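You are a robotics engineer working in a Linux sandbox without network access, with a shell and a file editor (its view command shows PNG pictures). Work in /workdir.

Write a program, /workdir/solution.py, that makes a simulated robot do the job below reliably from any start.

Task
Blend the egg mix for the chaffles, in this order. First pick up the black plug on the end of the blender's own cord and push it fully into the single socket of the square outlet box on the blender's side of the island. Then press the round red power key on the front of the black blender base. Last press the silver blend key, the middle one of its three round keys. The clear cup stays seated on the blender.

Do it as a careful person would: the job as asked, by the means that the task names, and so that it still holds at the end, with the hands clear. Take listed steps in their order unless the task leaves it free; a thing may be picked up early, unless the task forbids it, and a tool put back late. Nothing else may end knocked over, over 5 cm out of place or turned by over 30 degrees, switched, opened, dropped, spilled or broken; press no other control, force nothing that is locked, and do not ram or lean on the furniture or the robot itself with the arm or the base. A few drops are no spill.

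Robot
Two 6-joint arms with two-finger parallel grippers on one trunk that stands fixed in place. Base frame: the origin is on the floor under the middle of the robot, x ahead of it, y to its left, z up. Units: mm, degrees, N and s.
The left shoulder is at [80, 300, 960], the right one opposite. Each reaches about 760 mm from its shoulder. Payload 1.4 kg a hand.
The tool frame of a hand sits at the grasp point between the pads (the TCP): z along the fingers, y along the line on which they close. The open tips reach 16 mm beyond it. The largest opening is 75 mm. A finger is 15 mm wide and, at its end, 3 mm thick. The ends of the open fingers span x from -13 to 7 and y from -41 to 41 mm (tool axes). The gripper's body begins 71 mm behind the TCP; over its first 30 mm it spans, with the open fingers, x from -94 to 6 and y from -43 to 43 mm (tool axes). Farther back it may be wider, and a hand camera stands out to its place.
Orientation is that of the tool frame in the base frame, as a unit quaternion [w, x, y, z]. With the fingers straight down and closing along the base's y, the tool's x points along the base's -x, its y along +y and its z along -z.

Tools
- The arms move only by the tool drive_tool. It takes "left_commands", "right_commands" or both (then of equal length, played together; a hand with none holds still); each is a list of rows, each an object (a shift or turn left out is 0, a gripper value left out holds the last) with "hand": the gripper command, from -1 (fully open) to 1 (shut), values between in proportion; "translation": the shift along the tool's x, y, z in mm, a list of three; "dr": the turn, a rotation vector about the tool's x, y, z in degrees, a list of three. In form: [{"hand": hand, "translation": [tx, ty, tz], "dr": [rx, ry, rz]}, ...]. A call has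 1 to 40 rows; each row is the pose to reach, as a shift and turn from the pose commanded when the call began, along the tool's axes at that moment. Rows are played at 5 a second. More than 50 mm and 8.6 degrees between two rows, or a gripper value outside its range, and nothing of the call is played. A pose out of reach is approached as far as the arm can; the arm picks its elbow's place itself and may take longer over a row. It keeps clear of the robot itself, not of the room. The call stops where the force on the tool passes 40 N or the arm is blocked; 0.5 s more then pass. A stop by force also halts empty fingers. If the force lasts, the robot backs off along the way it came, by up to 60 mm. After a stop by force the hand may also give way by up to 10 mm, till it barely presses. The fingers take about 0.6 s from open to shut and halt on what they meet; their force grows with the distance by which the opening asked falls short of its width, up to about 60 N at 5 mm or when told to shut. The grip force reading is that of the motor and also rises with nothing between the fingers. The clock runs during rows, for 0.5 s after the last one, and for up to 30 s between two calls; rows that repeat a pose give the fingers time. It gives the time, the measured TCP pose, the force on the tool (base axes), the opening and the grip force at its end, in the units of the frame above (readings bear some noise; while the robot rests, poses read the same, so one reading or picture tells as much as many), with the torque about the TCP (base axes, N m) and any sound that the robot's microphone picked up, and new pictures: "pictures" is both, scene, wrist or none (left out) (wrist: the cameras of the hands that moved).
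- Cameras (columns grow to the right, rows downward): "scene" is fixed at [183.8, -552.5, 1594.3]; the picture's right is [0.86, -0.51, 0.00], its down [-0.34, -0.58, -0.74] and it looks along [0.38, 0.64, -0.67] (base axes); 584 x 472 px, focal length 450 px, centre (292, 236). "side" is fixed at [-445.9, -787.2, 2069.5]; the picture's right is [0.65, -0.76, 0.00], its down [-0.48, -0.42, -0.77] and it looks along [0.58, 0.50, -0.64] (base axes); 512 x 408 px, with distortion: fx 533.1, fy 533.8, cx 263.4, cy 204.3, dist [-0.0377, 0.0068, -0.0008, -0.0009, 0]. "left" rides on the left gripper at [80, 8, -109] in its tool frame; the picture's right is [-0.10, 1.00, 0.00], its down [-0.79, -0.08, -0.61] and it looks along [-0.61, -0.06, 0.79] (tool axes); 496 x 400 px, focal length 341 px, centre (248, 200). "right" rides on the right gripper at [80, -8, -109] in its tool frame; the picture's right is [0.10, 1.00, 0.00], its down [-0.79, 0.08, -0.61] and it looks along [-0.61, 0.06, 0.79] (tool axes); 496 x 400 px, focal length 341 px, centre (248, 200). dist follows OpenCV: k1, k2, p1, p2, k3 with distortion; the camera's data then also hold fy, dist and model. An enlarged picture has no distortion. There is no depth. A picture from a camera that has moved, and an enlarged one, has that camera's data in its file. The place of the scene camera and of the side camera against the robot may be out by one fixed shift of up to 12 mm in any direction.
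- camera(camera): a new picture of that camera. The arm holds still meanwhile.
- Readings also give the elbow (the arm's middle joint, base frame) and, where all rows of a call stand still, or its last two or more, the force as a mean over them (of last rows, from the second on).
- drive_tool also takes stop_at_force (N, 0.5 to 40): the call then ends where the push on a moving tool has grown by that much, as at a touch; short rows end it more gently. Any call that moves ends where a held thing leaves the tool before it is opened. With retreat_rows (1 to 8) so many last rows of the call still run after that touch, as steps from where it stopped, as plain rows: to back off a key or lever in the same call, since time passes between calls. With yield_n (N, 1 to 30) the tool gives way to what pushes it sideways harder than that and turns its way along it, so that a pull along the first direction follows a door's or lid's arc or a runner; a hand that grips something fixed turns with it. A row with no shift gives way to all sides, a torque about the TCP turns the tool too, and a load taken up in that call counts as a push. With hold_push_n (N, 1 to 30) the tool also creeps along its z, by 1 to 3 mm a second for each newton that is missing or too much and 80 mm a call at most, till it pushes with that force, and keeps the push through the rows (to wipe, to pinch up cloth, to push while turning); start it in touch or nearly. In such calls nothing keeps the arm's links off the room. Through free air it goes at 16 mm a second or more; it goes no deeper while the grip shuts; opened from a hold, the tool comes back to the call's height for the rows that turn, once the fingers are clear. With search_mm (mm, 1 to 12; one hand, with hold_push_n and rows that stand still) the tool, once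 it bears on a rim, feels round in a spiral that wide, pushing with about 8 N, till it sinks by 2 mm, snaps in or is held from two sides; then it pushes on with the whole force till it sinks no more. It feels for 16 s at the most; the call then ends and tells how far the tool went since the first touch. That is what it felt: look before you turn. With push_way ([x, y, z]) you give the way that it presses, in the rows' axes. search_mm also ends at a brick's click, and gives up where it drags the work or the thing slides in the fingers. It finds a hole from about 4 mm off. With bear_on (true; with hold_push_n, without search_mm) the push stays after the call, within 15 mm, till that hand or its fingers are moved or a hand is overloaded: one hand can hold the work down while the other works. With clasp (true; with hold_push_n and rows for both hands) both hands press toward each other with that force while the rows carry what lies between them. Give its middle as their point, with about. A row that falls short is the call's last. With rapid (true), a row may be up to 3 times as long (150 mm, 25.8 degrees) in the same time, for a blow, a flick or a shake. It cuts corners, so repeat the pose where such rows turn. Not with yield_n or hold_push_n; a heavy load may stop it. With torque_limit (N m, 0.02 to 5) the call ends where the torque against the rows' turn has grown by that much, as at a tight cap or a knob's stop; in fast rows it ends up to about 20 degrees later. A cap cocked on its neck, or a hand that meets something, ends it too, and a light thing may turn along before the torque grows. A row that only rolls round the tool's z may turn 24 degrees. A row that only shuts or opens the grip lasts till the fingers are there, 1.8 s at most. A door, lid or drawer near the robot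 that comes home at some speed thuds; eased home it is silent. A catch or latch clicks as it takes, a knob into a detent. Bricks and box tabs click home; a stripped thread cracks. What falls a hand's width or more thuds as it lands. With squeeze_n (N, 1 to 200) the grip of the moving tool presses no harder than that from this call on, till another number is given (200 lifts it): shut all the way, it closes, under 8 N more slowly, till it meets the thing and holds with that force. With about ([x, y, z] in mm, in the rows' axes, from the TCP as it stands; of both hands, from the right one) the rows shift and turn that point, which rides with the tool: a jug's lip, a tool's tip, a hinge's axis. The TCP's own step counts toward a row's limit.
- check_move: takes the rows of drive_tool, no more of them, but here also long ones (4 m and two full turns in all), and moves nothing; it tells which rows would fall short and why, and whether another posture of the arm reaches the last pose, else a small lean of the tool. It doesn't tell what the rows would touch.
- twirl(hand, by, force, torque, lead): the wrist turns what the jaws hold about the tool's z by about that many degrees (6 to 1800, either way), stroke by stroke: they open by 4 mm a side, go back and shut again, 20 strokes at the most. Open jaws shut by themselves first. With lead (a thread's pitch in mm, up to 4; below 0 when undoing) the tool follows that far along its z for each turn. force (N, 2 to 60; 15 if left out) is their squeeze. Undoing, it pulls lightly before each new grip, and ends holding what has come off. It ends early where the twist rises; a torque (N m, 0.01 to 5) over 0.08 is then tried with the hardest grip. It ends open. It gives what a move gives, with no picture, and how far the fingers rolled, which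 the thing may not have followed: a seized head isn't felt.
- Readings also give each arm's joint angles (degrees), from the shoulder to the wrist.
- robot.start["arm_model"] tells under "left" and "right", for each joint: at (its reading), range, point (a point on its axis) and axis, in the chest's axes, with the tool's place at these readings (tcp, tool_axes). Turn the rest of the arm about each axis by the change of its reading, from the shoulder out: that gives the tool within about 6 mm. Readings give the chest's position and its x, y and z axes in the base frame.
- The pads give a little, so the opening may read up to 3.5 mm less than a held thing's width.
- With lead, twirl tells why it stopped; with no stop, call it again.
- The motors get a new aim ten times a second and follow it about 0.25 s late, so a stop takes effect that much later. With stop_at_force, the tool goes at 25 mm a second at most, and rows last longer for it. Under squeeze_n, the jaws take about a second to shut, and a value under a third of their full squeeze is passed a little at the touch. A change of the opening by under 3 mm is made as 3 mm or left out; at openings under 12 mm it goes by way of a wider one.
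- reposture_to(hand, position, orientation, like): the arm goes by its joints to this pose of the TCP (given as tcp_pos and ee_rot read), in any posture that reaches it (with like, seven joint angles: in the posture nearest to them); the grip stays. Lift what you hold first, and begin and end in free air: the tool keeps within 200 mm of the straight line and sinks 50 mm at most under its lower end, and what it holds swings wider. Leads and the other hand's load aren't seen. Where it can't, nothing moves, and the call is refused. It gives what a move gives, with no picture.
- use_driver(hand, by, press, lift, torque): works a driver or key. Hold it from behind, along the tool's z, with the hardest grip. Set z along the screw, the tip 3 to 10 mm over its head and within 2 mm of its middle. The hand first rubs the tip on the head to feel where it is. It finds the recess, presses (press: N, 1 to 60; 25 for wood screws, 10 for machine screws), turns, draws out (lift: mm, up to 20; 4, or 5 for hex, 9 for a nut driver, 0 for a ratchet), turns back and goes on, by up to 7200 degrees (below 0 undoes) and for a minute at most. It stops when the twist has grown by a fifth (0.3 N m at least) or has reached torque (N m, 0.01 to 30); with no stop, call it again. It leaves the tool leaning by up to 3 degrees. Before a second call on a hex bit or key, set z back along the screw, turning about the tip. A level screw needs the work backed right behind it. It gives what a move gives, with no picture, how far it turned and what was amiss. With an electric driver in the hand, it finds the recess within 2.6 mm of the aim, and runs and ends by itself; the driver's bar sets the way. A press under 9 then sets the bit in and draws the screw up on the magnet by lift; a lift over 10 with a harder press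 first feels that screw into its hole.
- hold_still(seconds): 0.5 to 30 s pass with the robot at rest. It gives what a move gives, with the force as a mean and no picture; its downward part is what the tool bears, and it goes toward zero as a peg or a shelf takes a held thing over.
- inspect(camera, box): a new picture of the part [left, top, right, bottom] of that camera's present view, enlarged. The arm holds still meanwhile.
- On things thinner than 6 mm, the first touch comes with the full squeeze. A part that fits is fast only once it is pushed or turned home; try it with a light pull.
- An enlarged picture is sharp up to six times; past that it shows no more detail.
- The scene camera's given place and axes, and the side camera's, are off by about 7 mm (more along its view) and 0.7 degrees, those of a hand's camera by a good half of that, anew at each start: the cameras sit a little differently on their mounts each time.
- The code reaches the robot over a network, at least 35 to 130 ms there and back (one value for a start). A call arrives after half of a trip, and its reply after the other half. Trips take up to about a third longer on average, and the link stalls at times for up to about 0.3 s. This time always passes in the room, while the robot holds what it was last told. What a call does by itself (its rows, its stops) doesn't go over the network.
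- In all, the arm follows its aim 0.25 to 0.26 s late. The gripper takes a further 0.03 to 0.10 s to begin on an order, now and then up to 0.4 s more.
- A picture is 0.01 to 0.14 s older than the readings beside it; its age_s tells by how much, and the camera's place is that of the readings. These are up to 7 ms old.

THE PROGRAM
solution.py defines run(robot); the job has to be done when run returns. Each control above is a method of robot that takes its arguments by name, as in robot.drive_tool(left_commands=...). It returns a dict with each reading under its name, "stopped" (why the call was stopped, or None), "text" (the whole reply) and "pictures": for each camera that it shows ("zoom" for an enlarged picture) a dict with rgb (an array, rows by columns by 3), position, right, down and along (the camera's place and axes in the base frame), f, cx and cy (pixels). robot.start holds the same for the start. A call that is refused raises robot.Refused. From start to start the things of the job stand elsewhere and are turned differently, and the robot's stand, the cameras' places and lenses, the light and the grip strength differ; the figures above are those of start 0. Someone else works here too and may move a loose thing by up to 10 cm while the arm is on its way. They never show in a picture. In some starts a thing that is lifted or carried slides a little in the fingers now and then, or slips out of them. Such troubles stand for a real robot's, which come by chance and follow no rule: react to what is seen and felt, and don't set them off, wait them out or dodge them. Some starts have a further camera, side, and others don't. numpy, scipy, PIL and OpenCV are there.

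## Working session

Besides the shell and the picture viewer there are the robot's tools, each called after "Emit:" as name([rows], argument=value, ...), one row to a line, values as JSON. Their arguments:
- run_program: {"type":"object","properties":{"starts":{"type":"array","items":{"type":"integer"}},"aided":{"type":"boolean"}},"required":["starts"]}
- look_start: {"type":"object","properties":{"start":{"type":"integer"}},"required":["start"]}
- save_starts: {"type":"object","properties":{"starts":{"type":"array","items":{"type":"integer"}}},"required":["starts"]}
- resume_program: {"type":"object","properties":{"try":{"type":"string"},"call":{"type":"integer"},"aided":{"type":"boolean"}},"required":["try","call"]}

Start 0 reads:
clock: 0.0
left_tcp_pos: [397.1, 302.3, 885.8]
left_ee_rot: [0.0, 0.002, 1.0, 0.004]
left_wrist_force: [-0.1, 0.3, 0.3]
left_moment: [0.0, -0.02, 0.0]
left_grip_width: 75.0
left_grip_force: 0.0
left_joint angles: [-0.2, 26.7, 0.0, 93.2, 60.2, 90.4, -0.4]
left_elbow: [198.0, 300.1, 1195.9]
right_tcp_pos: [399.0, -301.7, 884.5]
right_ee_rot: [0.003, -0.001, 1.0, 0.0]
right_wrist_force: [0.2, -0.4, -0.6]
right_moment: [-0.01, -0.02, 0.0]
right_grip_width: 75.0
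right_grip_force: 0.1
right_joint angles: [-0.2, 26.8, 0.0, 93.2, 59.6, 90.0, -0.3]
right_elbow: [199.0, -300.1, 1196.0]
chest position: [0.1, -0.0, 959.9]
chest axes: [[1.0, 0.0, 0.0], [0.0, 1.0, 0.0], [0.0, 0.0, 1.0]]
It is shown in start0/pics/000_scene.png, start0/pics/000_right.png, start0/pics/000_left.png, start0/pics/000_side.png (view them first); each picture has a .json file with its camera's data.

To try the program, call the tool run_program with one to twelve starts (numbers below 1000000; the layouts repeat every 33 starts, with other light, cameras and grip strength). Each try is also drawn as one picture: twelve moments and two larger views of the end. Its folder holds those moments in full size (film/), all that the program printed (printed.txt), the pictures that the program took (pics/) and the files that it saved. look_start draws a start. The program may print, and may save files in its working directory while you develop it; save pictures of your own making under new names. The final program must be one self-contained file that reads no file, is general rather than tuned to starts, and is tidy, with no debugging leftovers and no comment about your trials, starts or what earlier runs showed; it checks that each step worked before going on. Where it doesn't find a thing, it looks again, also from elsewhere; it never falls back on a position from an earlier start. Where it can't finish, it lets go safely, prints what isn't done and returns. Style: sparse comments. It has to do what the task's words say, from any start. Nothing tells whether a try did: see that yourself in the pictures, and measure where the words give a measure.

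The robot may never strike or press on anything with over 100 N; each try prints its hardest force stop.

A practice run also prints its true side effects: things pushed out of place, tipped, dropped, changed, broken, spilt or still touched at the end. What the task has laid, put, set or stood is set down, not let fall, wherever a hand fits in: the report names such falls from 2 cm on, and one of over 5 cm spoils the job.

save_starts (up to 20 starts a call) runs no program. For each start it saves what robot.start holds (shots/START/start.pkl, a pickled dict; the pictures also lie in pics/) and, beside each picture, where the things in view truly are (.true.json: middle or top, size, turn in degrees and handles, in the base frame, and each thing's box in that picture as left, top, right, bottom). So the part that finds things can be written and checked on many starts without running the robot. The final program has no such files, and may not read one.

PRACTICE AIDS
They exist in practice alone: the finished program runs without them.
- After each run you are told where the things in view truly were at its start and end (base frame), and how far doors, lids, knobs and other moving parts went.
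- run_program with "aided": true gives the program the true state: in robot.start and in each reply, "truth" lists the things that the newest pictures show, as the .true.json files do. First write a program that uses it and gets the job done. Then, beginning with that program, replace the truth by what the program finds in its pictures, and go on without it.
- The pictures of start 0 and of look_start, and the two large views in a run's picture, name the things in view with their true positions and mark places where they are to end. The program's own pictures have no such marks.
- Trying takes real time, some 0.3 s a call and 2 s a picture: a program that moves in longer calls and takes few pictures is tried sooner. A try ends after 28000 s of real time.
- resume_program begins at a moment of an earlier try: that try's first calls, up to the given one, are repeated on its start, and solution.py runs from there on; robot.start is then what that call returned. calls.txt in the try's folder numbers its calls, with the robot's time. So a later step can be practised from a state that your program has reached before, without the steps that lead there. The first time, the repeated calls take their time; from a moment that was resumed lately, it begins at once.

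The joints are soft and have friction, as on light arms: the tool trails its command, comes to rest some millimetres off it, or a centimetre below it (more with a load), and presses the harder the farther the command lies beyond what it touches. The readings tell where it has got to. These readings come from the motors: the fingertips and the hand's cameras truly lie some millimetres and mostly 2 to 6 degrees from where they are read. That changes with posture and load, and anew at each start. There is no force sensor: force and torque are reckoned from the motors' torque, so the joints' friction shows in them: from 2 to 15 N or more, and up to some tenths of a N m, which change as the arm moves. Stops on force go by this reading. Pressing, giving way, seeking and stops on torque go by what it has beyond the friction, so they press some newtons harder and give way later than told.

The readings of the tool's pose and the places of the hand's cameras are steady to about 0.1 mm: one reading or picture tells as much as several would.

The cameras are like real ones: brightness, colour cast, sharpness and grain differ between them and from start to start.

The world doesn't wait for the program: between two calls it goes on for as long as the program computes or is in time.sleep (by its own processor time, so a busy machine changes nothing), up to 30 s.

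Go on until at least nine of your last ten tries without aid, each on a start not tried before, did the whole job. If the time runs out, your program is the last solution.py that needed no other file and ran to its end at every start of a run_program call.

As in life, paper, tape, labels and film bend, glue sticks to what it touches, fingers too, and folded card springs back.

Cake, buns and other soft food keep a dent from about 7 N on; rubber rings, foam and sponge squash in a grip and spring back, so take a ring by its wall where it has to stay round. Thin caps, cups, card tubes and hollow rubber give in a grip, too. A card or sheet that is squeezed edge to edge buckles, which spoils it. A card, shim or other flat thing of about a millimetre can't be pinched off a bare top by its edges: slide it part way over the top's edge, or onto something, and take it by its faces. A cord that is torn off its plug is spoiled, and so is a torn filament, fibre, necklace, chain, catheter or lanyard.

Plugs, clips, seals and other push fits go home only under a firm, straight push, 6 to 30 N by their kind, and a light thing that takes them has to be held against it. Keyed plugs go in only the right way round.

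```bash
cd /workdir; ls -laR . | head -50; for f in start0/pics/*.json; do echo $f; cat $f; echo; done; nproc; free -g; python3 -c "import numpy, scipy, cv2, PIL; print(numpy.__version__, scipy.__version__, cv2.__version__, PIL.__version__)"; python3 --version
```

```text
.:
total 16
drwxr-xr-x  4 agent agent 4096 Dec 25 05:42 .
drwxr-xr-x 22 root  root  4096 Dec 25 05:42 ..
drwxr-xr-x  2 agent agent 4096 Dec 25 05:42 pics
drwxr-xr-x  3 agent agent 4096 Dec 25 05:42 start0

./pics:
total 8
drwxr-xr-x 2 agent agent 4096 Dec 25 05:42 .
drwxr-xr-x 4 agent agent 4096 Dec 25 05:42 ..

./start0:
total 12
drwxr-xr-x 3 agent agent 4096 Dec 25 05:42 .
drwxr-xr-x 4 agent agent 4096 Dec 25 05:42 ..
drwxr-xr-x 2 agent agent 4096 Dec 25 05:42 pics

./start0/pics:
total 1344
drwxr-xr-x 2 agent agent   4096 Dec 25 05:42 .
drwxr-xr-x 3 agent agent   4096 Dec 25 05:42 ..
-rw-r--r-- 1 agent agent    192 Jan  1  1970 000_left.json
-rw-r--r-- 1 agent agent 268751 Jan  1  1970 000_left.png
-rw-r--r-- 1 agent agent    196 Jan  1  1970 000_right.json
-rw-r--r-- 1 agent agent 243455 Jan  1  1970 000_right.png
-rw-r--r-- 1 agent agent    196 Jan  1  1970 000_scene.json
-rw-r--r-- 1 agent agent 464708 Jan  1  1970 000_scene.png
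-rw-r--r-- 1 agent agent    278 Jan  1  1970 000_side.json
-rw-r--r-- 1 agent agent 364853 Jan  1  1970 000_side.png
start0/pics/000_left.json
{"position": [317.4, 309.9, 995.3], "right": [0.1026, 0.9947, 0.0065], "down": [0.7855, -0.085, 0.613], "along": [0.6103, -0.0578, -0.79], "f": 340.8, "cx": 248.0, "cy": 200.0, "age_s": 0.044}
start0/pics/000_right.json
{"position": [317.7, -309.8, 993.9], "right": [-0.0982, 0.9951, -0.0017], "down": [0.7816, 0.0782, 0.6189], "along": [0.616, 0.0594, -0.7855], "f": 340.8, "cx": 248.0, "cy": 200.0, "age_s": 0.055}
start0/pics/000_scene.json
{"position": [183.8, -552.5, 1594.3], "right": [0.8602, -0.5099, 0.0], "down": [-0.3421, -0.5771, -0.7415], "along": [0.3781, 0.6379, -0.6709], "f": 450.5, "cx": 292.0, "cy": 236.0, "age_s": 0.05}
start0/pics/000_side.json
{"position": [-445.9, -787.2, 2069.5], "right": [0.6545, -0.7561, 0.0], "down": [-0.4822, -0.4175, -0.7702], "along": [0.5823, 0.5041, -0.6378], "f": 533.1, "cx": 263.4, "cy": 204.3, "fy": 533.8, "dist": [-0.0377, 0.0068, -0.0008, -0.0009, 0], "model": "radial", "age_s": 0.037}
2
               total        used        free      shared  buff/cache   available
Mem:               3           0           3           0           0           3
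Swap:              0           0           0
2.3.5 1.16.1 4.12.0 12.3.0
Python 3.13.15
```

View /workdir/start0/pics/000_scene.png

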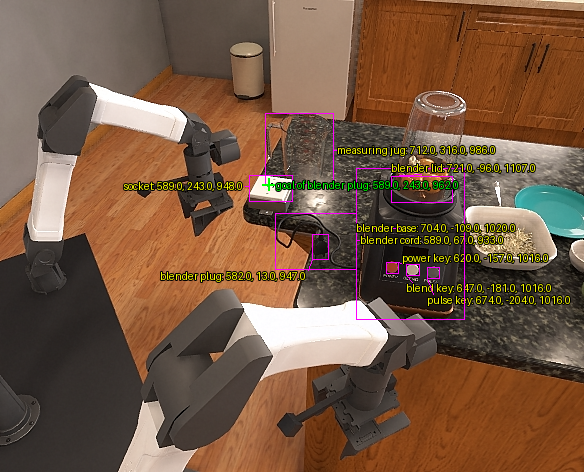

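View /workdir/start0/pics/000_right.png

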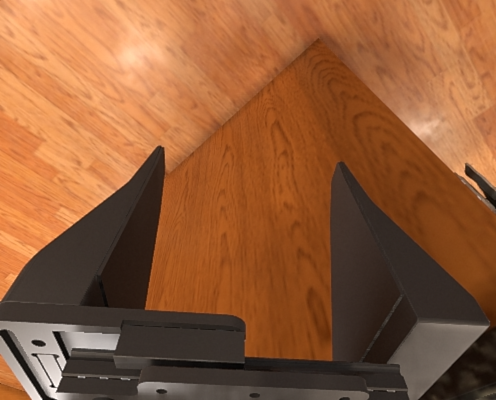

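View /workdir/start0/pics/000_left.png

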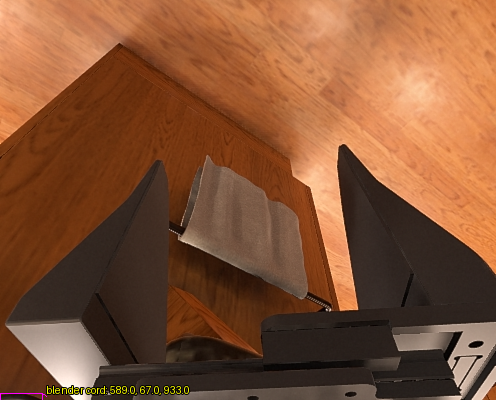

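View /workdir/start0/pics/000_side.png

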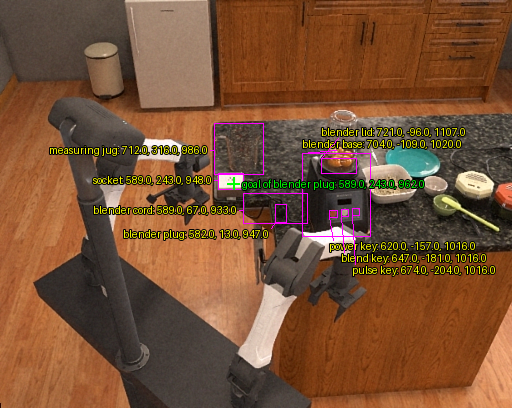

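Emit:
save_starts(starts=[0,1,2,3,4,5,6,7,8,9,10,11,12,13,14,15,16,17,18,19])

```text
shots/0: start.pkl, pics/000_scene.true.json, pics/000_right.true.json, pics/000_left.true.json, pics/000_side.true.json
shots/1: start.pkl, pics/000_scene.true.json, pics/000_right.true.json, pics/000_left.true.json, pics/000_side.true.json
shots/2: start.pkl, pics/000_scene.true.json, pics/000_right.true.json, pics/000_left.true.json, pics/000_side.true.json
shots/3: start.pkl, pics/000_scene.true.json, pics/000_right.true.json, pics/000_left.true.json, pics/000_side.true.json
shots/4: start.pkl, pics/000_scene.true.json, pics/000_right.true.json, pics/000_left.true.json, pics/000_side.true.json
shots/5: start.pkl, pics/000_scene.true.json, pics/000_right.true.json, pics/000_left.true.json, pics/000_side.true.json
shots/6: start.pkl, pics/000_scene.true.json, pics/000_right.true.json, pics/000_left.true.json, pics/000_side.true.json
shots/7: start.pkl, pics/000_scene.true.json, pics/000_right.true.json, pics/000_left.true.json, pics/000_side.true.json
shots/8: start.pkl, pics/000_scene.true.json, pics/000_right.true.json, pics/000_left.true.json, pics/000_side.true.json
shots/9: start.pkl, pics/000_scene.true.json, pics/000_right.true.json, pics/000_left.true.json, pics/000_side.true.json
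shots/10: start.pkl, pics/000_scene.true.json, pics/000_right.true.json, pics/000_left.true.json, pics/000_side.true.json
shots/11: start.pkl, pics/000_scene.true.json, pics/000_right.true.json, pics/000_left.true.json, pics/000_side.true.json
shots/12: start.pkl, pics/000_scene.true.json, pics/000_right.true.json, pics/000_left.true.json, pics/000_side.true.json
shots/13: start.pkl, pics/000_scene.true.json, pics/000_right.true.json, pics/000_left.true.json, pics/000_side.true.json
shots/14: start.pkl, pics/000_scene.true.json, pics/000_right.true.json, pics/000_left.true.json, pics/000_side.true.json
shots/15: start.pkl, pics/000_scene.true.json, pics/000_right.true.json, pics/000_left.true.json, pics/000_side.true.json
shots/16: start.pkl, pics/000_scene.true.json, pics/000_right.true.json, pics/000_left.true.json, pics/000_side.true.json
shots/17: start.pkl, pics/000_scene.true.json, pics/000_right.true.json, pics/000_left.true.json, pics/000_side.true.json
shots/18: start.pkl, pics/000_scene.true.json, pics/000_right.true.json, pics/000_left.true.json, pics/000_side.true.json
shots/19: start.pkl, pics/000_scene.true.json, pics/000_right.true.json, pics/000_left.true.json, pics/000_side.true.json
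```

```bash
cd /workdir; ls -R shots/0; cat shots/0/pics/000_scene.true.json; echo; python3 -c "
import pickle,pprint
s=pickle.load(open('shots/0/start.pkl','rb'))
for k,v in s.items():
    if k=='pictures':
        for n,p in v.items(): print(n,{a:(b.shape if a=='rgb' else b) for a,b in p.items()})
    else: print(k,':',v)
"
```

```text
shots/0:
pics
start.pkl

shots/0/pics:
000_left.json
000_left.png
000_left.true.json
000_right.json
000_right.png
000_right.true.json
000_scene.json
000_scene.png
000_scene.true.json
000_side.json
000_side.png
000_side.true.json
{"time_s": 0.0, "things": [{"name": "blender plug", "centre": [582.0, 13.0, 947.0], "size": [32.0, 20.0, 67.0], "yaw": -12.0, "tilt": 0, "foot_top_z": [914.0, 981.0], "box": [312, 234, 328, 259]}, {"name": "socket", "centre": [589.0, 243.0, 948.0], "size": [84.0, 84.0, 22.0], "yaw": 135.0, "tilt": 0, "foot_top_z": [937.0, 959.0], "box": [249, 175, 292, 201]}, {"name": "power key", "centre": [620.0, -157.0, 1016.0], "handles": [[618.0, -159.0, 1017.0]], "moves": "slides", "axis": [0.6, 0.69, -0.4], "now": -0.0, "shut_open": [0.0, 2.0], "box": [386, 262, 398, 273]}, {"name": "blend key", "centre": [647.0, -181.0, 1016.0], "handles": [[646.0, -183.0, 1017.0]], "moves": "slides", "axis": [0.6, 0.69, -0.4], "now": -0.0, "shut_open": [0.0, 2.0], "box": [406, 264, 419, 275]}, {"name": "blender cord", "centre": [589.0, 67.0, 933.0], "corners": [[620.0, -56.0, 925.0], [625.0, -60.0, 927.0], [633.0, 147.0, 921.0], [551.0, 146.0, 904.0]], "top_z": 1012.0, "box": [275, 213, 356, 269]}, {"name": "pulse key", "centre": [674.0, -204.0, 1016.0], "handles": [[673.0, -206.0, 1017.0]], "moves": "slides", "axis": [0.6, 0.69, -0.4], "now": -0.0, "shut_open": [0.0, 2.0], "box": [427, 267, 439, 278]}, {"name": "measuring jug", "centre":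 [712.0, 316.0, 986.0], "size": [173.0, 120.0, 145.0], "yaw": 135.0, "tilt": 0, "foot_top_z": [914.0, 1059.0], "handles": [[655.0, 373.0, 994.0]], "box": [265, 113, 333, 184]}, {"name": "blender base", "centre": [704.0, -109.0, 1020.0], "size": [186.0, 229.0, 212.0], "yaw": 139.0, "tilt": 0, "foot_top_z": [914.0, 1126.0], "box": [356, 168, 464, 319]}, {"name": "blender lid", "centre": [721.0, -96.0, 1107.0], "size": [107.0, 107.0, 38.0], "yaw": 139.0, "tilt": 180, "foot_top_z": [1088.0, 1126.0], "box": [391, 176, 452, 202]}]}
stopped : None
text : clock: 0.0
left_tcp_pos: [397.1, 302.3, 885.8]
left_ee_rot: [0.0, 0.002, 1.0, 0.004]
left_wrist_force: [-0.1, 0.3, 0.3]
left_moment: [0.0, -0.02, 0.0]
left_grip_width: 75.0
left_grip_force: 0.0
left_joint angles: [-0.2, 26.7, 0.0, 93.2, 60.2, 90.4, -0.4]
left_elbow: [198.0, 300.1, 1195.9]
right_tcp_pos: [399.0, -301.7, 884.5]
right_ee_rot: [0.003, -0.001, 1.0, 0.0]
right_wrist_force: [0.2, -0.4, -0.6]
right_moment: [-0.01, -0.02, 0.0]
right_grip_width: 75.0
right_grip_force: 0.1
right_joint angles: [-0.2, 26.8, 0.0, 93.2, 59.6, 90.0, -0.3]
right_elbow: [199.0, -300.1, 1196.0]
chest position: [0.1, -0.0, 959.9]
chest axes: [[1.0, 0.0, 0.0], [0.0, 1.0, 0.0], [0.0, 0.0, 1.0]]
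clock : 0.0
left_tcp_pos : [397.1, 302.3, 885.8]
left_ee_rot : [0.0, 0.002, 1.0, 0.004]
left_wrist_force : [-0.1, 0.3, 0.3]
left_moment : [0.0, -0.02, 0.0]
left_grip_width : 75.0
left_grip_force : 0.0
left_joint angles : [-0.2, 26.7, 0.0, 93.2, 60.2, 90.4, -0.4]
left_elbow : [198.0, 300.1, 1195.9]
right_tcp_pos : [399.0, -301.7, 884.5]
right_ee_rot : [0.003, -0.001, 1.0, 0.0]
right_wrist_force : [0.2, -0.4, -0.6]
right_moment : [-0.01, -0.02, 0.0]
right_grip_width : 75.0
right_grip_force : 0.1
right_joint angles : [-0.2, 26.8, 0.0, 93.2, 59.6, 90.0, -0.3]
right_elbow : [199.0, -300.1, 1196.0]
chest position : [0.1, -0.0, 959.9]
chest axes : [[1.0, 0.0, 0.0], [0.0, 1.0, 0.0], [0.0, 0.0, 1.0]]
scene {'position': array([ 183.8, -552.5, 1594.3]), 'right': array([ 0.8602, -0.5099,  0.    ]), 'down': array([-0.3421, -0.5771, -0.7415]), 'along': array([ 0.3781,  0.6379, -0.6709]), 'f': 450.5, 'cx': 292.0, 'cy': 236.0, 'age_s': 0.05, 'rgb': (472, 584, 3)}
right {'position': array([ 317.7, -309.8,  993.9]), 'right': array([-0.0982,  0.9951, -0.0017]), 'down': array([0.7816, 0.0782, 0.6189]), 'along': array([ 0.616 ,  0.0594, -0.7855]), 'f': 340.8, 'cx': 248.0, 'cy': 200.0, 'age_s': 0.055, 'rgb': (400, 496, 3)}
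left {'position': array([317.4, 309.9, 995.3]), 'right': array([0.1026, 0.9947, 0.0065]), 'down': array([ 0.7855, -0.085 ,  0.613 ]), 'along': array([ 0.6103, -0.0578, -0.79  ]), 'f': 340.8, 'cx': 248.0, 'cy': 200.0, 'age_s': 0.044, 'rgb': (400, 496, 3)}
side {'position': array([-445.9, -787.2, 2069.5]), 'right': array([ 0.6545, -0.7561,  0.    ]), 'down': array([-0.4822, -0.4175, -0.7702]), 'along': array([ 0.5823,  0.5041, -0.6378]), 'f': 533.1, 'cx': 263.4, 'cy': 204.3, 'fy': 533.8, 'dist': array([-0.0377,  0.0068, -0.0008, -0.0009,  0.    ]), 'model': 'radial', 'age_s': 0.037, 'rgb': (408, 512, 3)}
arm_model : {'left': {'at': [-0.17, 26.66, 0.0, 93.15, 60.15, 90.39, -0.37], 'range': [[-148.0, 173.0], [-88.0, 118.0], [0.0, 0.0], [2.0, 175.0], [-88.0, 88.0], [2.0, 178.0], [-118.0, 118.0]], 'point': [[60.0, 300.0, -40.9], [80.0, 300.0, 0.0], [80.0, 300.0, 0.0], [198.4, 300.4, 235.9], [440.8, 301.1, 166.2], [480.4, 301.3, 92.2], [440.9, 301.4, 56.9]], 'axis': [[0.0, 0.0, -1.0], [-0.003, 1.0, 0.0], [0.0, 0.0, 0.0], [-0.003, 1.0, 0.0], [-0.003, 1.0, 0.0], [1.0, 0.003, 0.0007], [-0.0007, -0.0067, 1.0]], 'slides': [False, False, False, False, False, False, False], 'tcp': [397.0, 302.4, -74.1], 'tool_axes': [[-1.0, 0.0035, -0.0007], [0.0035, 1.0, 0.0067], [0.0007, 0.0067, -1.0]]}, 'right': {'at': [-0.21, 26.77, 0.0, 93.24, 59.56, 90.03, -0.33], 'range': [[-148.0, 173.0], [-88.0, 118.0], [0.0, 0.0], [2.0, 175.0], [-88.0, 88.0], [2.0, 178.0], [-118.0, 118.0]], 'point': [[60.0, -300.0, -40.9], [80.0, -300.0, 0.0], [80.0, -300.0, 0.0], [198.9, -300.5, 235.7], [441.1, -301.3, 165.1], [481.1, -301.5, 91.4], [441.9, -301.4, 55.8]], 'axis': [[0.0, 0.0, 1.0], [0.0036, 1.0, 0.0], [0.0, 0.0, 0.0], [0.0036, 1.0, 0.0], [0.0036, 1.0, 0.0], [-1.0, 0.0036, -0.0074], [0.0074, -0.0006, -1.0]],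 'slides': [False, False, False, False, False, False, False], 'tcp': [398.9, -301.6, -75.5], 'tool_axes': [[-1.0, -0.0021, -0.0074], [-0.0021, 1.0, -0.0006], [0.0074, -0.0006, -1.0]]}}
```

Emit:
save_starts(starts=[20,21,22,23,24,25,26,27,28,29,30,31,32,33,34,35,36,37,38,39])

```text
shots/20: start.pkl, pics/000_scene.true.json, pics/000_right.true.json, pics/000_left.true.json, pics/000_side.true.json
shots/21: start.pkl, pics/000_scene.true.json, pics/000_right.true.json, pics/000_left.true.json, pics/000_side.true.json
start 22: the simulator could not run this start; take another
shots/23: start.pkl, pics/000_scene.true.json, pics/000_right.true.json, pics/000_left.true.json, pics/000_side.true.json
shots/24: start.pkl, pics/000_scene.true.json, pics/000_right.true.json, pics/000_left.true.json, pics/000_side.true.json
shots/25: start.pkl, pics/000_scene.true.json, pics/000_right.true.json, pics/000_left.true.json, pics/000_side.true.json
shots/26: start.pkl, pics/000_scene.true.json, pics/000_right.true.json, pics/000_left.true.json, pics/000_side.true.json
shots/27: start.pkl, pics/000_scene.true.json, pics/000_right.true.json, pics/000_left.true.json, pics/000_side.true.json
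shots/28: start.pkl, pics/000_scene.true.json, pics/000_right.true.json, pics/000_left.true.json, pics/000_side.true.json
shots/29: start.pkl, pics/000_scene.true.json, pics/000_right.true.json, pics/000_left.true.json, pics/000_side.true.json
shots/30: start.pkl, pics/000_scene.true.json, pics/000_right.true.json, pics/000_left.true.json, pics/000_side.true.json
shots/31: start.pkl, pics/000_scene.true.json, pics/000_right.true.json, pics/000_left.true.json, pics/000_side.true.json
shots/32: start.pkl, pics/000_scene.true.json, pics/000_right.true.json, pics/000_left.true.json, pics/000_side.true.json
shots/33: start.pkl, pics/000_scene.true.json, pics/000_right.true.json, pics/000_left.true.json, pics/000_side.true.json
shots/34: start.pkl, pics/000_scene.true.json, pics/000_right.true.json, pics/000_left.true.json, pics/000_side.true.json
shots/35: start.pkl, pics/000_scene.true.json, pics/000_right.true.json, pics/000_left.true.json, pics/000_side.true.json
shots/36: start.pkl, pics/000_scene.true.json, pics/000_right.true.json, pics/000_left.true.json, pics/000_side.true.json
shots/37: start.pkl, pics/000_scene.true.json, pics/000_right.true.json, pics/000_left.true.json, pics/000_side.true.json
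shots/38: start.pkl, pics/000_scene.true.json, pics/000_right.true.json, pics/000_left.true.json, pics/000_side.true.json
shots/39: start.pkl, pics/000_scene.true.json, pics/000_right.true.json, pics/000_left.true.json, pics/000_side.true.json
```

```bash
cd /workdir; mkdir -p dev view; cat > dev/summ.py <<'E'
import json,pickle,glob,numpy as np,os
for s in sorted(int(x) for x in os.listdir('shots')):
    st=pickle.load(open(f'shots/{s}/start.pkl','rb'))
    T={}
    for f in glob.glob(f'shots/{s}/pics/*.true.json'):
        for t in json.load(open(f))['things']: T[t['name']]=t
    def g(n):
        t=T.get(n)
        if not t: return 'none'
        return str([int(x) for x in t['centre']])+' '+str(t.get('yaw',''))+' t'+str(t.get('tilt',''))
    print(s,'plug',g('blender plug'),T.get('blender plug',{}).get('size'),'sock',g('socket'),'base',g('blender base'),'pow',g('power key'),'jug',g('measuring jug'), 'side' in st['pictures'], [n for n in T if n not in('blender plug','socket','blender base','power key','measuring jug','blend key','pulse key','blender cord','blender lid')])
E
python3 dev/summ.py
```

```text
0 plug [582, 13, 947] -12.0 t0 [32.0, 20.0, 67.0] sock [589, 243, 948] 135.0 t0 base [704, -109, 1020] 139.0 t0 pow [620, -157, 1016]  t jug [712, 316, 986] 135.0 t0 True []
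1 plug [625, 89, 947] -90.0 t3 [32.0, 20.0, 67.0] sock [589, 313, 948] 135.0 t0 base [704, -38, 1020] 139.0 t0 pow [620, -86, 1016]  t jug [712, 387, 986] 135.0 t0 True []
2 plug [597, 56, 947] -122.0 t5 [32.0, 20.0, 67.0] sock [589, 313, 948] 135.0 t0 base [704, -38, 1020] 139.0 t0 pow [620, -86, 1016]  t jug [712, 387, 986] 135.0 t0 True []
3 plug [586, 47, 947] 116.0 t5 [32.0, 20.0, 67.0] sock [624, 349, 948] 135.0 t0 base none pow [655, -51, 1016]  t jug [747, 422, 986] 135.0 t0 True []
4 plug [606, 109, 947] -68.0 t2 [32.0, 20.0, 67.0] sock [589, 313, 948] 135.0 t0 base [704, -38, 1020] 139.0 t0 pow [620, -86, 1016]  t jug [712, 387, 986] 135.0 t0 True []
5 plug [516, 18, 947] -158.0 t5 [32.0, 20.0, 67.0] sock [589, 313, 948] 135.0 t0 base [704, -38, 1020] 139.0 t0 pow [620, -86, 1016]  t jug [712, 387, 986] 135.0 t0 True []
6 plug [633, 53, 947] 145.0 t1 [32.0, 20.0, 67.0] sock [624, 278, 948] 135.0 t0 base [740, -74, 1020] 139.0 t0 pow [655, -122, 1016]  t jug [747, 351, 986] 135.0 t0 True []
7 plug [638, 84, 947] 76.0 t0 [32.0, 20.0, 67.0] sock [624, 278, 948] 135.0 t0 base [740, -74, 1020] 139.0 t0 pow [655, -122, 1016]  t jug [747, 351, 986] 135.0 t0 True []
8 plug [559, 64, 947] -104.0 t0 [32.0, 20.0, 67.0] sock [589, 313, 948] 135.0 t0 base [704, -38, 1020] 139.0 t0 pow [620, -86, 1016]  t jug [712, 387, 986] 135.0 t0 True []
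9 plug [655, 96, 948] -114.0 t0 [32.0, 20.0, 67.0] sock [589, 313, 948] 135.0 t0 base [704, -38, 1020] 139.0 t0 pow [620, -86, 1016]  t jug [712, 387, 986] 135.0 t0 True []
10 plug [579, 127, 947] 128.0 t4 [32.0, 20.0, 67.0] sock [589, 384, 948] 135.0 t0 base [704, 32, 1020] 139.0 t0 pow [620, -16, 1016]  t jug [712, 457, 986] 135.0 t0 True []
11 plug [551, 16, 947] -141.0 t1 [32.0, 20.0, 67.0] sock [589, 313, 948] 135.0 t0 base [704, -38, 1020] 139.0 t0 pow [620, -86, 1016]  t jug [712, 387, 986] 135.0 t0 True []
12 plug [539, 109, 947] -48.0 t1 [32.0, 20.0, 67.0] sock [554, 349, 948] 135.0 t0 base [669, -3, 1020] 139.0 t0 pow [585, -51, 1016]  t jug [677, 422, 986] 135.0 t0 True []
13 plug [669, 80, 947] -31.0 t1 [32.0, 20.0, 67.0] sock [660, 313, 948] 135.0 t0 base none pow [691, -86, 1016]  t jug [783, 387, 986] 135.0 t0 True []
14 plug [628, 71, 947] -147.0 t4 [32.0, 20.0, 67.0] sock [589, 313, 948] 135.0 t0 base [704, -38, 1020] 139.0 t0 pow [620, -86, 1016]  t jug [712, 387, 986] 135.0 t0 True []
15 plug [600, 139, 929] 33.0 t67 [32.0, 20.0, 67.0] sock [624, 349, 948] 135.0 t0 base none pow [655, -51, 1016]  t jug [747, 422, 986] 135.0 t0 True []
16 plug [590, 51, 947] 158.0 t0 [32.0, 20.0, 67.0] sock [589, 313, 948] 135.0 t0 base [704, -38, 1020] 139.0 t0 pow [620, -86, 1016]  t jug [712, 387, 986] 135.0 t0 True []
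17 plug [640, 163, 928] 53.0 t67 [32.0, 20.0, 67.0] sock [624, 349, 948] 135.0 t0 base none pow [655, -51, 1016]  t jug [747, 422, 986] 135.0 t0 True []
18 plug [540, -25, 929] 129.0 t95 [32.0, 20.0, 67.0] sock [624, 278, 948] 135.0 t0 base [740, -74, 1020] 139.0 t0 pow [655, -122, 1016]  t jug [747, 351, 986] 135.0 t0 True []
19 plug [612, 116, 947] 82.0 t0 [32.0, 20.0, 67.0] sock [624, 349, 948] 135.0 t0 base none pow [655, -51, 1016]  t jug [747, 422, 986] 135.0 t0 True []
20 plug [612, 57, 947] 9.0 t6 [32.0, 20.0, 67.0] sock [624, 278, 948] 135.0 t0 base [740, -74, 1020] 139.0 t0 pow [655, -122, 1016]  t jug [747, 351, 986] 135.0 t0 True []
21 plug [616, 100, 947] -180.0 t1 [32.0, 20.0, 67.0] sock [554, 278, 948] 135.0 t0 base [669, -74, 1020] 139.0 t0 pow none jug [677, 351, 986] 135.0 t0 True []
23 plug [550, 10, 947] -120.0 t0 [32.0, 20.0, 67.0] sock [589, 313, 948] 135.0 t0 base [704, -38, 1020] 139.0 t0 pow [620, -86, 1016]  t jug [712, 387, 986] 135.0 t0 True []
24 plug [559, 11, 947] 166.0 t0 [32.0, 20.0, 67.0] sock [624, 349, 948] 135.0 t0 base none pow [655, -51, 1016]  t jug [747, 422, 986] 135.0 t0 True []
25 plug [593, 109, 947] 145.0 t4 [32.0, 20.0, 67.0] sock [589, 384, 948] 135.0 t0 base [704, 32, 1020] 139.0 t0 pow [620, -16, 1016]  t jug [712, 457, 986] 135.0 t0 True []
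26 plug [581, -32, 947] -154.0 t1 [32.0, 20.0, 67.0] sock [624, 278, 948] 135.0 t0 base [740, -74, 1020] 139.0 t0 pow [655, -122, 1016]  t jug [747, 351, 986] 135.0 t0 True []
27 plug [481, 32, 947] 96.0 t5 [32.0, 20.0, 67.0] sock [554, 349, 948] 135.0 t0 base [669, -3, 1020] 139.0 t0 pow [585, -51, 1016]  t jug [677, 422, 986] 135.0 t0 True []
28 plug [569, 7, 930] -109.0 t93 [32.0, 20.0, 67.0] sock [660, 313, 948] 135.0 t0 base none pow [691, -86, 1016]  t jug [783, 387, 986] 135.0 t0 True []
29 plug [588, 89, 947] 104.0 t2 [32.0, 20.0, 67.0] sock [589, 313, 948] 135.0 t0 base [704, -38, 1020] 139.0 t0 pow [620, -86, 1016]  t jug [712, 387, 986] 135.0 t0 True []
30 plug [640, 146, 947] 62.0 t4 [32.0, 20.0, 67.0] sock [589, 313, 948] 135.0 t0 base [704, -38, 1020] 139.0 t0 pow [620, -86, 1016]  t jug [712, 387, 986] 135.0 t0 True []
31 plug [600, 103, 947] -131.0 t3 [32.0, 20.0, 67.0] sock [589, 313, 948] 135.0 t0 base [704, -38, 1020] 139.0 t0 pow [620, -86, 1016]  t jug [712, 387, 986] 135.0 t0 True []
32 plug [572, 9, 947] -135.0 t2 [32.0, 20.0, 67.0] sock [589, 313, 948] 135.0 t0 base [704, -38, 1020] 139.0 t0 pow [620, -86, 1016]  t jug [712, 387, 986] 135.0 t0 True []
33 plug [582, 13, 947] -12.0 t0 [32.0, 20.0, 67.0] sock [589, 243, 948] 135.0 t0 base [704, -109, 1020] 139.0 t0 pow [620, -157, 1016]  t jug [712, 316, 986] 135.0 t0 True []
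34 plug [625, 89, 947] -90.0 t3 [32.0, 20.0, 67.0] sock [589, 313, 948] 135.0 t0 base [704, -38, 1020] 139.0 t0 pow [620, -86, 1016]  t jug [712, 387, 986] 135.0 t0 True []
35 plug [597, 56, 947] -122.0 t5 [32.0, 20.0, 67.0] sock [589, 313, 948] 135.0 t0 base [704, -38, 1020] 139.0 t0 pow [620, -86, 1016]  t jug [712, 387, 986] 135.0 t0 True []
36 plug [586, 47, 947] 116.0 t5 [32.0, 20.0, 67.0] sock [624, 349, 948] 135.0 t0 base none pow [655, -51, 1016]  t jug [747, 422, 986] 135.0 t0 True []
37 plug [606, 109, 947] -68.0 t2 [32.0, 20.0, 67.0] sock [589, 313, 948] 135.0 t0 base [704, -38, 1020] 139.0 t0 pow [620, -86, 1016]  t jug [712, 387, 986] 135.0 t0 True []
38 plug [516, 18, 947] -158.0 t5 [32.0, 20.0, 67.0] sock [589, 313, 948] 135.0 t0 base [704, -38, 1020] 139.0 t0 pow [620, -86, 1016]  t jug [712, 387, 986] 135.0 t0 True []
39 plug [633, 53, 947] 145.0 t1 [32.0, 20.0, 67.0] sock [624, 278, 948] 135.0 t0 base [740, -74, 1020] 139.0 t0 pow [655, -122, 1016]  t jug [747, 351, 986] 135.0 t0 True []
```

```bash
cd /workdir; cat > dev/mont.py <<'E'
import pickle,numpy as np,cv2,sys,os
ss=[s for s in range(33) if s!=22]
ims=[]
for s in ss:
    st=pickle.load(open(f'shots/{s}/start.pkl','rb'))
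    im=st['pictures']['scene']['rgb'][:,:,::-1].copy()
    cv2.putText(im,str(s),(5,25),0,1,(0,255,0),2)
    ims.append(im)
    p=st['pictures']['scene']; print(s,p['position'],p['along'],p['f'],im.shape, st['pictures']['side']['position'],st['pictures']['left']['f'],st['pictures']['left']['rgb'].shape,st['left_tcp_pos'])
H=max(i.shape[0] for i in ims);W=max(i.shape[1] for i in ims)
ims=[cv2.copyMakeBorder(i,0,H-i.shape[0],0,W-i.shape[1],0) for i in ims]
for k in range(0,len(ims),6):
    g=ims[k:k+6]
    while len(g)<6:g.append(g[0]*0)
    cv2.imwrite(f'view/m{k//6}.png',np.vstack([np.hstack(g[:3]),np.hstack(g[3:])]))
E
python3 dev/mont.py
```

```text
0 [ 183.8 -552.5 1594.3] [ 0.3781  0.6379 -0.6709] 450.5 (472, 584, 3) [-445.9 -787.2 2069.5] 340.8 (400, 496, 3) [397.1, 302.3, 885.8]
1 [  95.2  567.2 1651. ] [ 0.4795 -0.5602 -0.6755] 529.7 (472, 584, 3) [ 107.4 -471.4 1650.4] 340.8 (400, 496, 3) [396.8, 300.1, 885.2]
2 [  69.5 -545.9 1538.6] [ 0.4657  0.655  -0.5951] 464.9 (472, 584, 3) [ -274.  -1089.7  1924.4] 340.8 (400, 496, 3) [400.0, 301.0, 886.4]
3 [ 261.1 -644.6 1518.8] [ 0.2915  0.7547 -0.5878] 438.0 (472, 584, 3) [ 170.4  607.8 1685.6] 340.8 (400, 496, 3) [399.8, 300.4, 885.6]
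4 [ 230.2 -542.4 1633.5] [ 0.2998  0.6468 -0.7012] 430.6 (472, 584, 3) [ 956.4 -133.6 1725.1] 340.8 (400, 496, 3) [396.6, 298.9, 884.4]
5 [ 272.6 -583.4 1612. ] [ 0.2398  0.6912 -0.6817] 429.0 (472, 584, 3) [ 860.6 -266.3 1746.7] 340.8 (400, 496, 3) [398.1, 298.3, 886.0]
6 [ 273.3  497.5 1716.8] [ 0.3219 -0.5297 -0.7848] 461.7 (472, 584, 3) [ 122.7 -351.5 1719.1] 340.8 (400, 496, 3) [398.2, 302.1, 884.8]
7 [ 136.9  589.2 1560.9] [ 0.4768 -0.6238 -0.6193] 483.9 (472, 584, 3) [  87.4 -516.6 1560.8] 340.8 (400, 496, 3) [397.3, 300.1, 884.9]
8 [ 390.2 -954.6 1713.6] [ 0.0774  0.8155 -0.5736] 640.6 (472, 584, 3) [ 899.4 -163.1 1759. ] 340.8 (400, 496, 3) [397.3, 302.6, 884.5]
9 [  55.8  569.5 1615.7] [ 0.5243 -0.5625 -0.6393] 537.1 (472, 584, 3) [  96.8 -550.  1550.7] 340.8 (400, 496, 3) [397.9, 300.9, 885.8]
10 [ 108.3 -540.9 1592.2] [ 0.3924  0.6601 -0.6406] 441.1 (472, 584, 3) [ -173.7 -1083.8  2025.9] 340.8 (400, 496, 3) [395.9, 299.2, 887.3]
11 [ 881.8 -221.7 1752.7] [-0.4853  0.3682 -0.793 ] 580.2 (472, 584, 3) [ 147.6  477.4 1753. ] 340.8 (400, 496, 3) [398.1, 301.1, 885.8]
12 [ 166.2 -604.1 1546. ] [ 0.3216  0.7272 -0.6064] 447.5 (472, 584, 3) [ 203.7  546.8 1783. ] 340.8 (400, 496, 3) [306.2, 298.1, 885.4]
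13 [  24.5 -484.5 1533.2] [ 0.5648  0.5771 -0.5899] 462.7 (472, 584, 3) [ 198.4  684.2 2029.8] 340.8 (400, 496, 3) [397.2, 299.5, 884.5]
14 [ 182.8  542.6 1718.6] [ 0.3838 -0.5411 -0.7483] 518.3 (472, 584, 3) [ 222.2 -702.8 1980.8] 340.8 (400, 496, 3) [397.8, 301.0, 886.0]
15 [  54.4  535.3 1669.9] [ 0.5488 -0.4859 -0.6802] 553.7 (472, 584, 3) [ 193.7 -497.8 1669. ] 340.8 (400, 496, 3) [399.4, 299.3, 886.9]
16 [ 293.2 -505.6 1690.9] [ 0.2325  0.6086 -0.7587] 422.5 (472, 584, 3) [ 162.4  560.4 1691.6] 340.8 (400, 496, 3) [398.2, 301.9, 885.3]
17 [ 213.1  639.5 1663.9] [ 0.3879 -0.6127 -0.6885] 528.2 (472, 584, 3) [ 100.2 -913.8 1677.8] 340.8 (400, 496, 3) [396.9, 299.0, 885.1]
18 [  74.7  505.5 1609.6] [ 0.5434 -0.5197 -0.6593] 494.4 (472, 584, 3) [ 213.4 -484.4 1670.8] 340.8 (400, 496, 3) [396.0, 300.0, 887.0]
19 [ 850.5 -511.  2074.5] [-0.2954  0.5143 -0.8051] 648.4 (472, 584, 3) [-7.0000e-01 -6.2840e+02  1.9549e+03] 340.8 (400, 496, 3) [398.6, 301.7, 885.2]
20 [  61.3 -397.6 1652.2] [ 0.6009  0.5613 -0.5691] 648.4 (472, 584, 3) [ 253.9  570.1 1649.2] 340.8 (400, 496, 3) [393.6, 299.3, 888.8]
21 [-360.5 1000.3 2062.4] [ 0.5074 -0.59   -0.6281] 648.4 (472, 584, 3) [  12.6  544.7 1598.1] 340.8 (400, 496, 3) [305.1, 300.3, 887.2]
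23 [  85.1 -392.  1699.2] [ 0.5201  0.583  -0.6242] 648.4 (472, 584, 3) [ 877.7 -292.2 1717. ] 340.8 (400, 496, 3) [393.2, 303.0, 888.1]
24 [ 221.4  530.7 1768. ] [ 0.3729 -0.4937 -0.7856] 536.0 (472, 584, 3) [ 135.3 -331.7 1769.9] 340.8 (400, 496, 3) [398.8, 297.7, 885.3]
25 [-214.2  766.6 1884.9] [ 0.5698 -0.5172 -0.6387] 648.4 (472, 584, 3) [ 184.8 -493.9 1684.4] 340.8 (400, 496, 3) [396.9, 301.0, 886.4]
26 [  59.3 -434.2 1618.6] [ 0.5181  0.5207 -0.6785] 461.9 (472, 584, 3) [ 216.7  586.8 1618.5] 340.8 (400, 496, 3) [396.4, 299.6, 885.0]
27 [ 161.7  626.2 1713.1] [ 0.3422 -0.5945 -0.7277] 530.2 (472, 584, 3) [-148.8 -534.6 1966.3] 340.8 (400, 496, 3) [305.6, 299.2, 885.9]
28 [  92.   615.2 1535.2] [ 0.5442 -0.6097 -0.5763] 509.4 (472, 584, 3) [ 379.6 -657.6 1537.4] 340.8 (400, 496, 3) [395.9, 301.7, 887.6]
29 [  75.9  541.4 1658.9] [ 0.502  -0.5315 -0.6822] 534.2 (472, 584, 3) [ 138.6 -479.6 1658.2] 340.8 (400, 496, 3) [398.8, 300.7, 884.4]
30 [  17.8 -490.6 1562.3] [ 0.5179  0.5975 -0.6122] 472.8 (472, 584, 3) [-367.2 -972.8 1988.5] 340.8 (400, 496, 3) [396.9, 299.7, 885.2]
31 [ 410.7 -651.1 1539.7] [ 0.1139  0.87   -0.4797] 648.4 (472, 584, 3) [ -113.  -1116.1  2003.2] 340.8 (400, 496, 3) [397.4, 303.0, 885.2]
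32 [ -65.3 -563.4 1972.1] [ 0.4332  0.4983 -0.751 ] 642.8 (472, 584, 3) [ 218.4  482.8 1777.6] 340.8 (400, 496, 3) [394.3, 297.4, 891.3]
```

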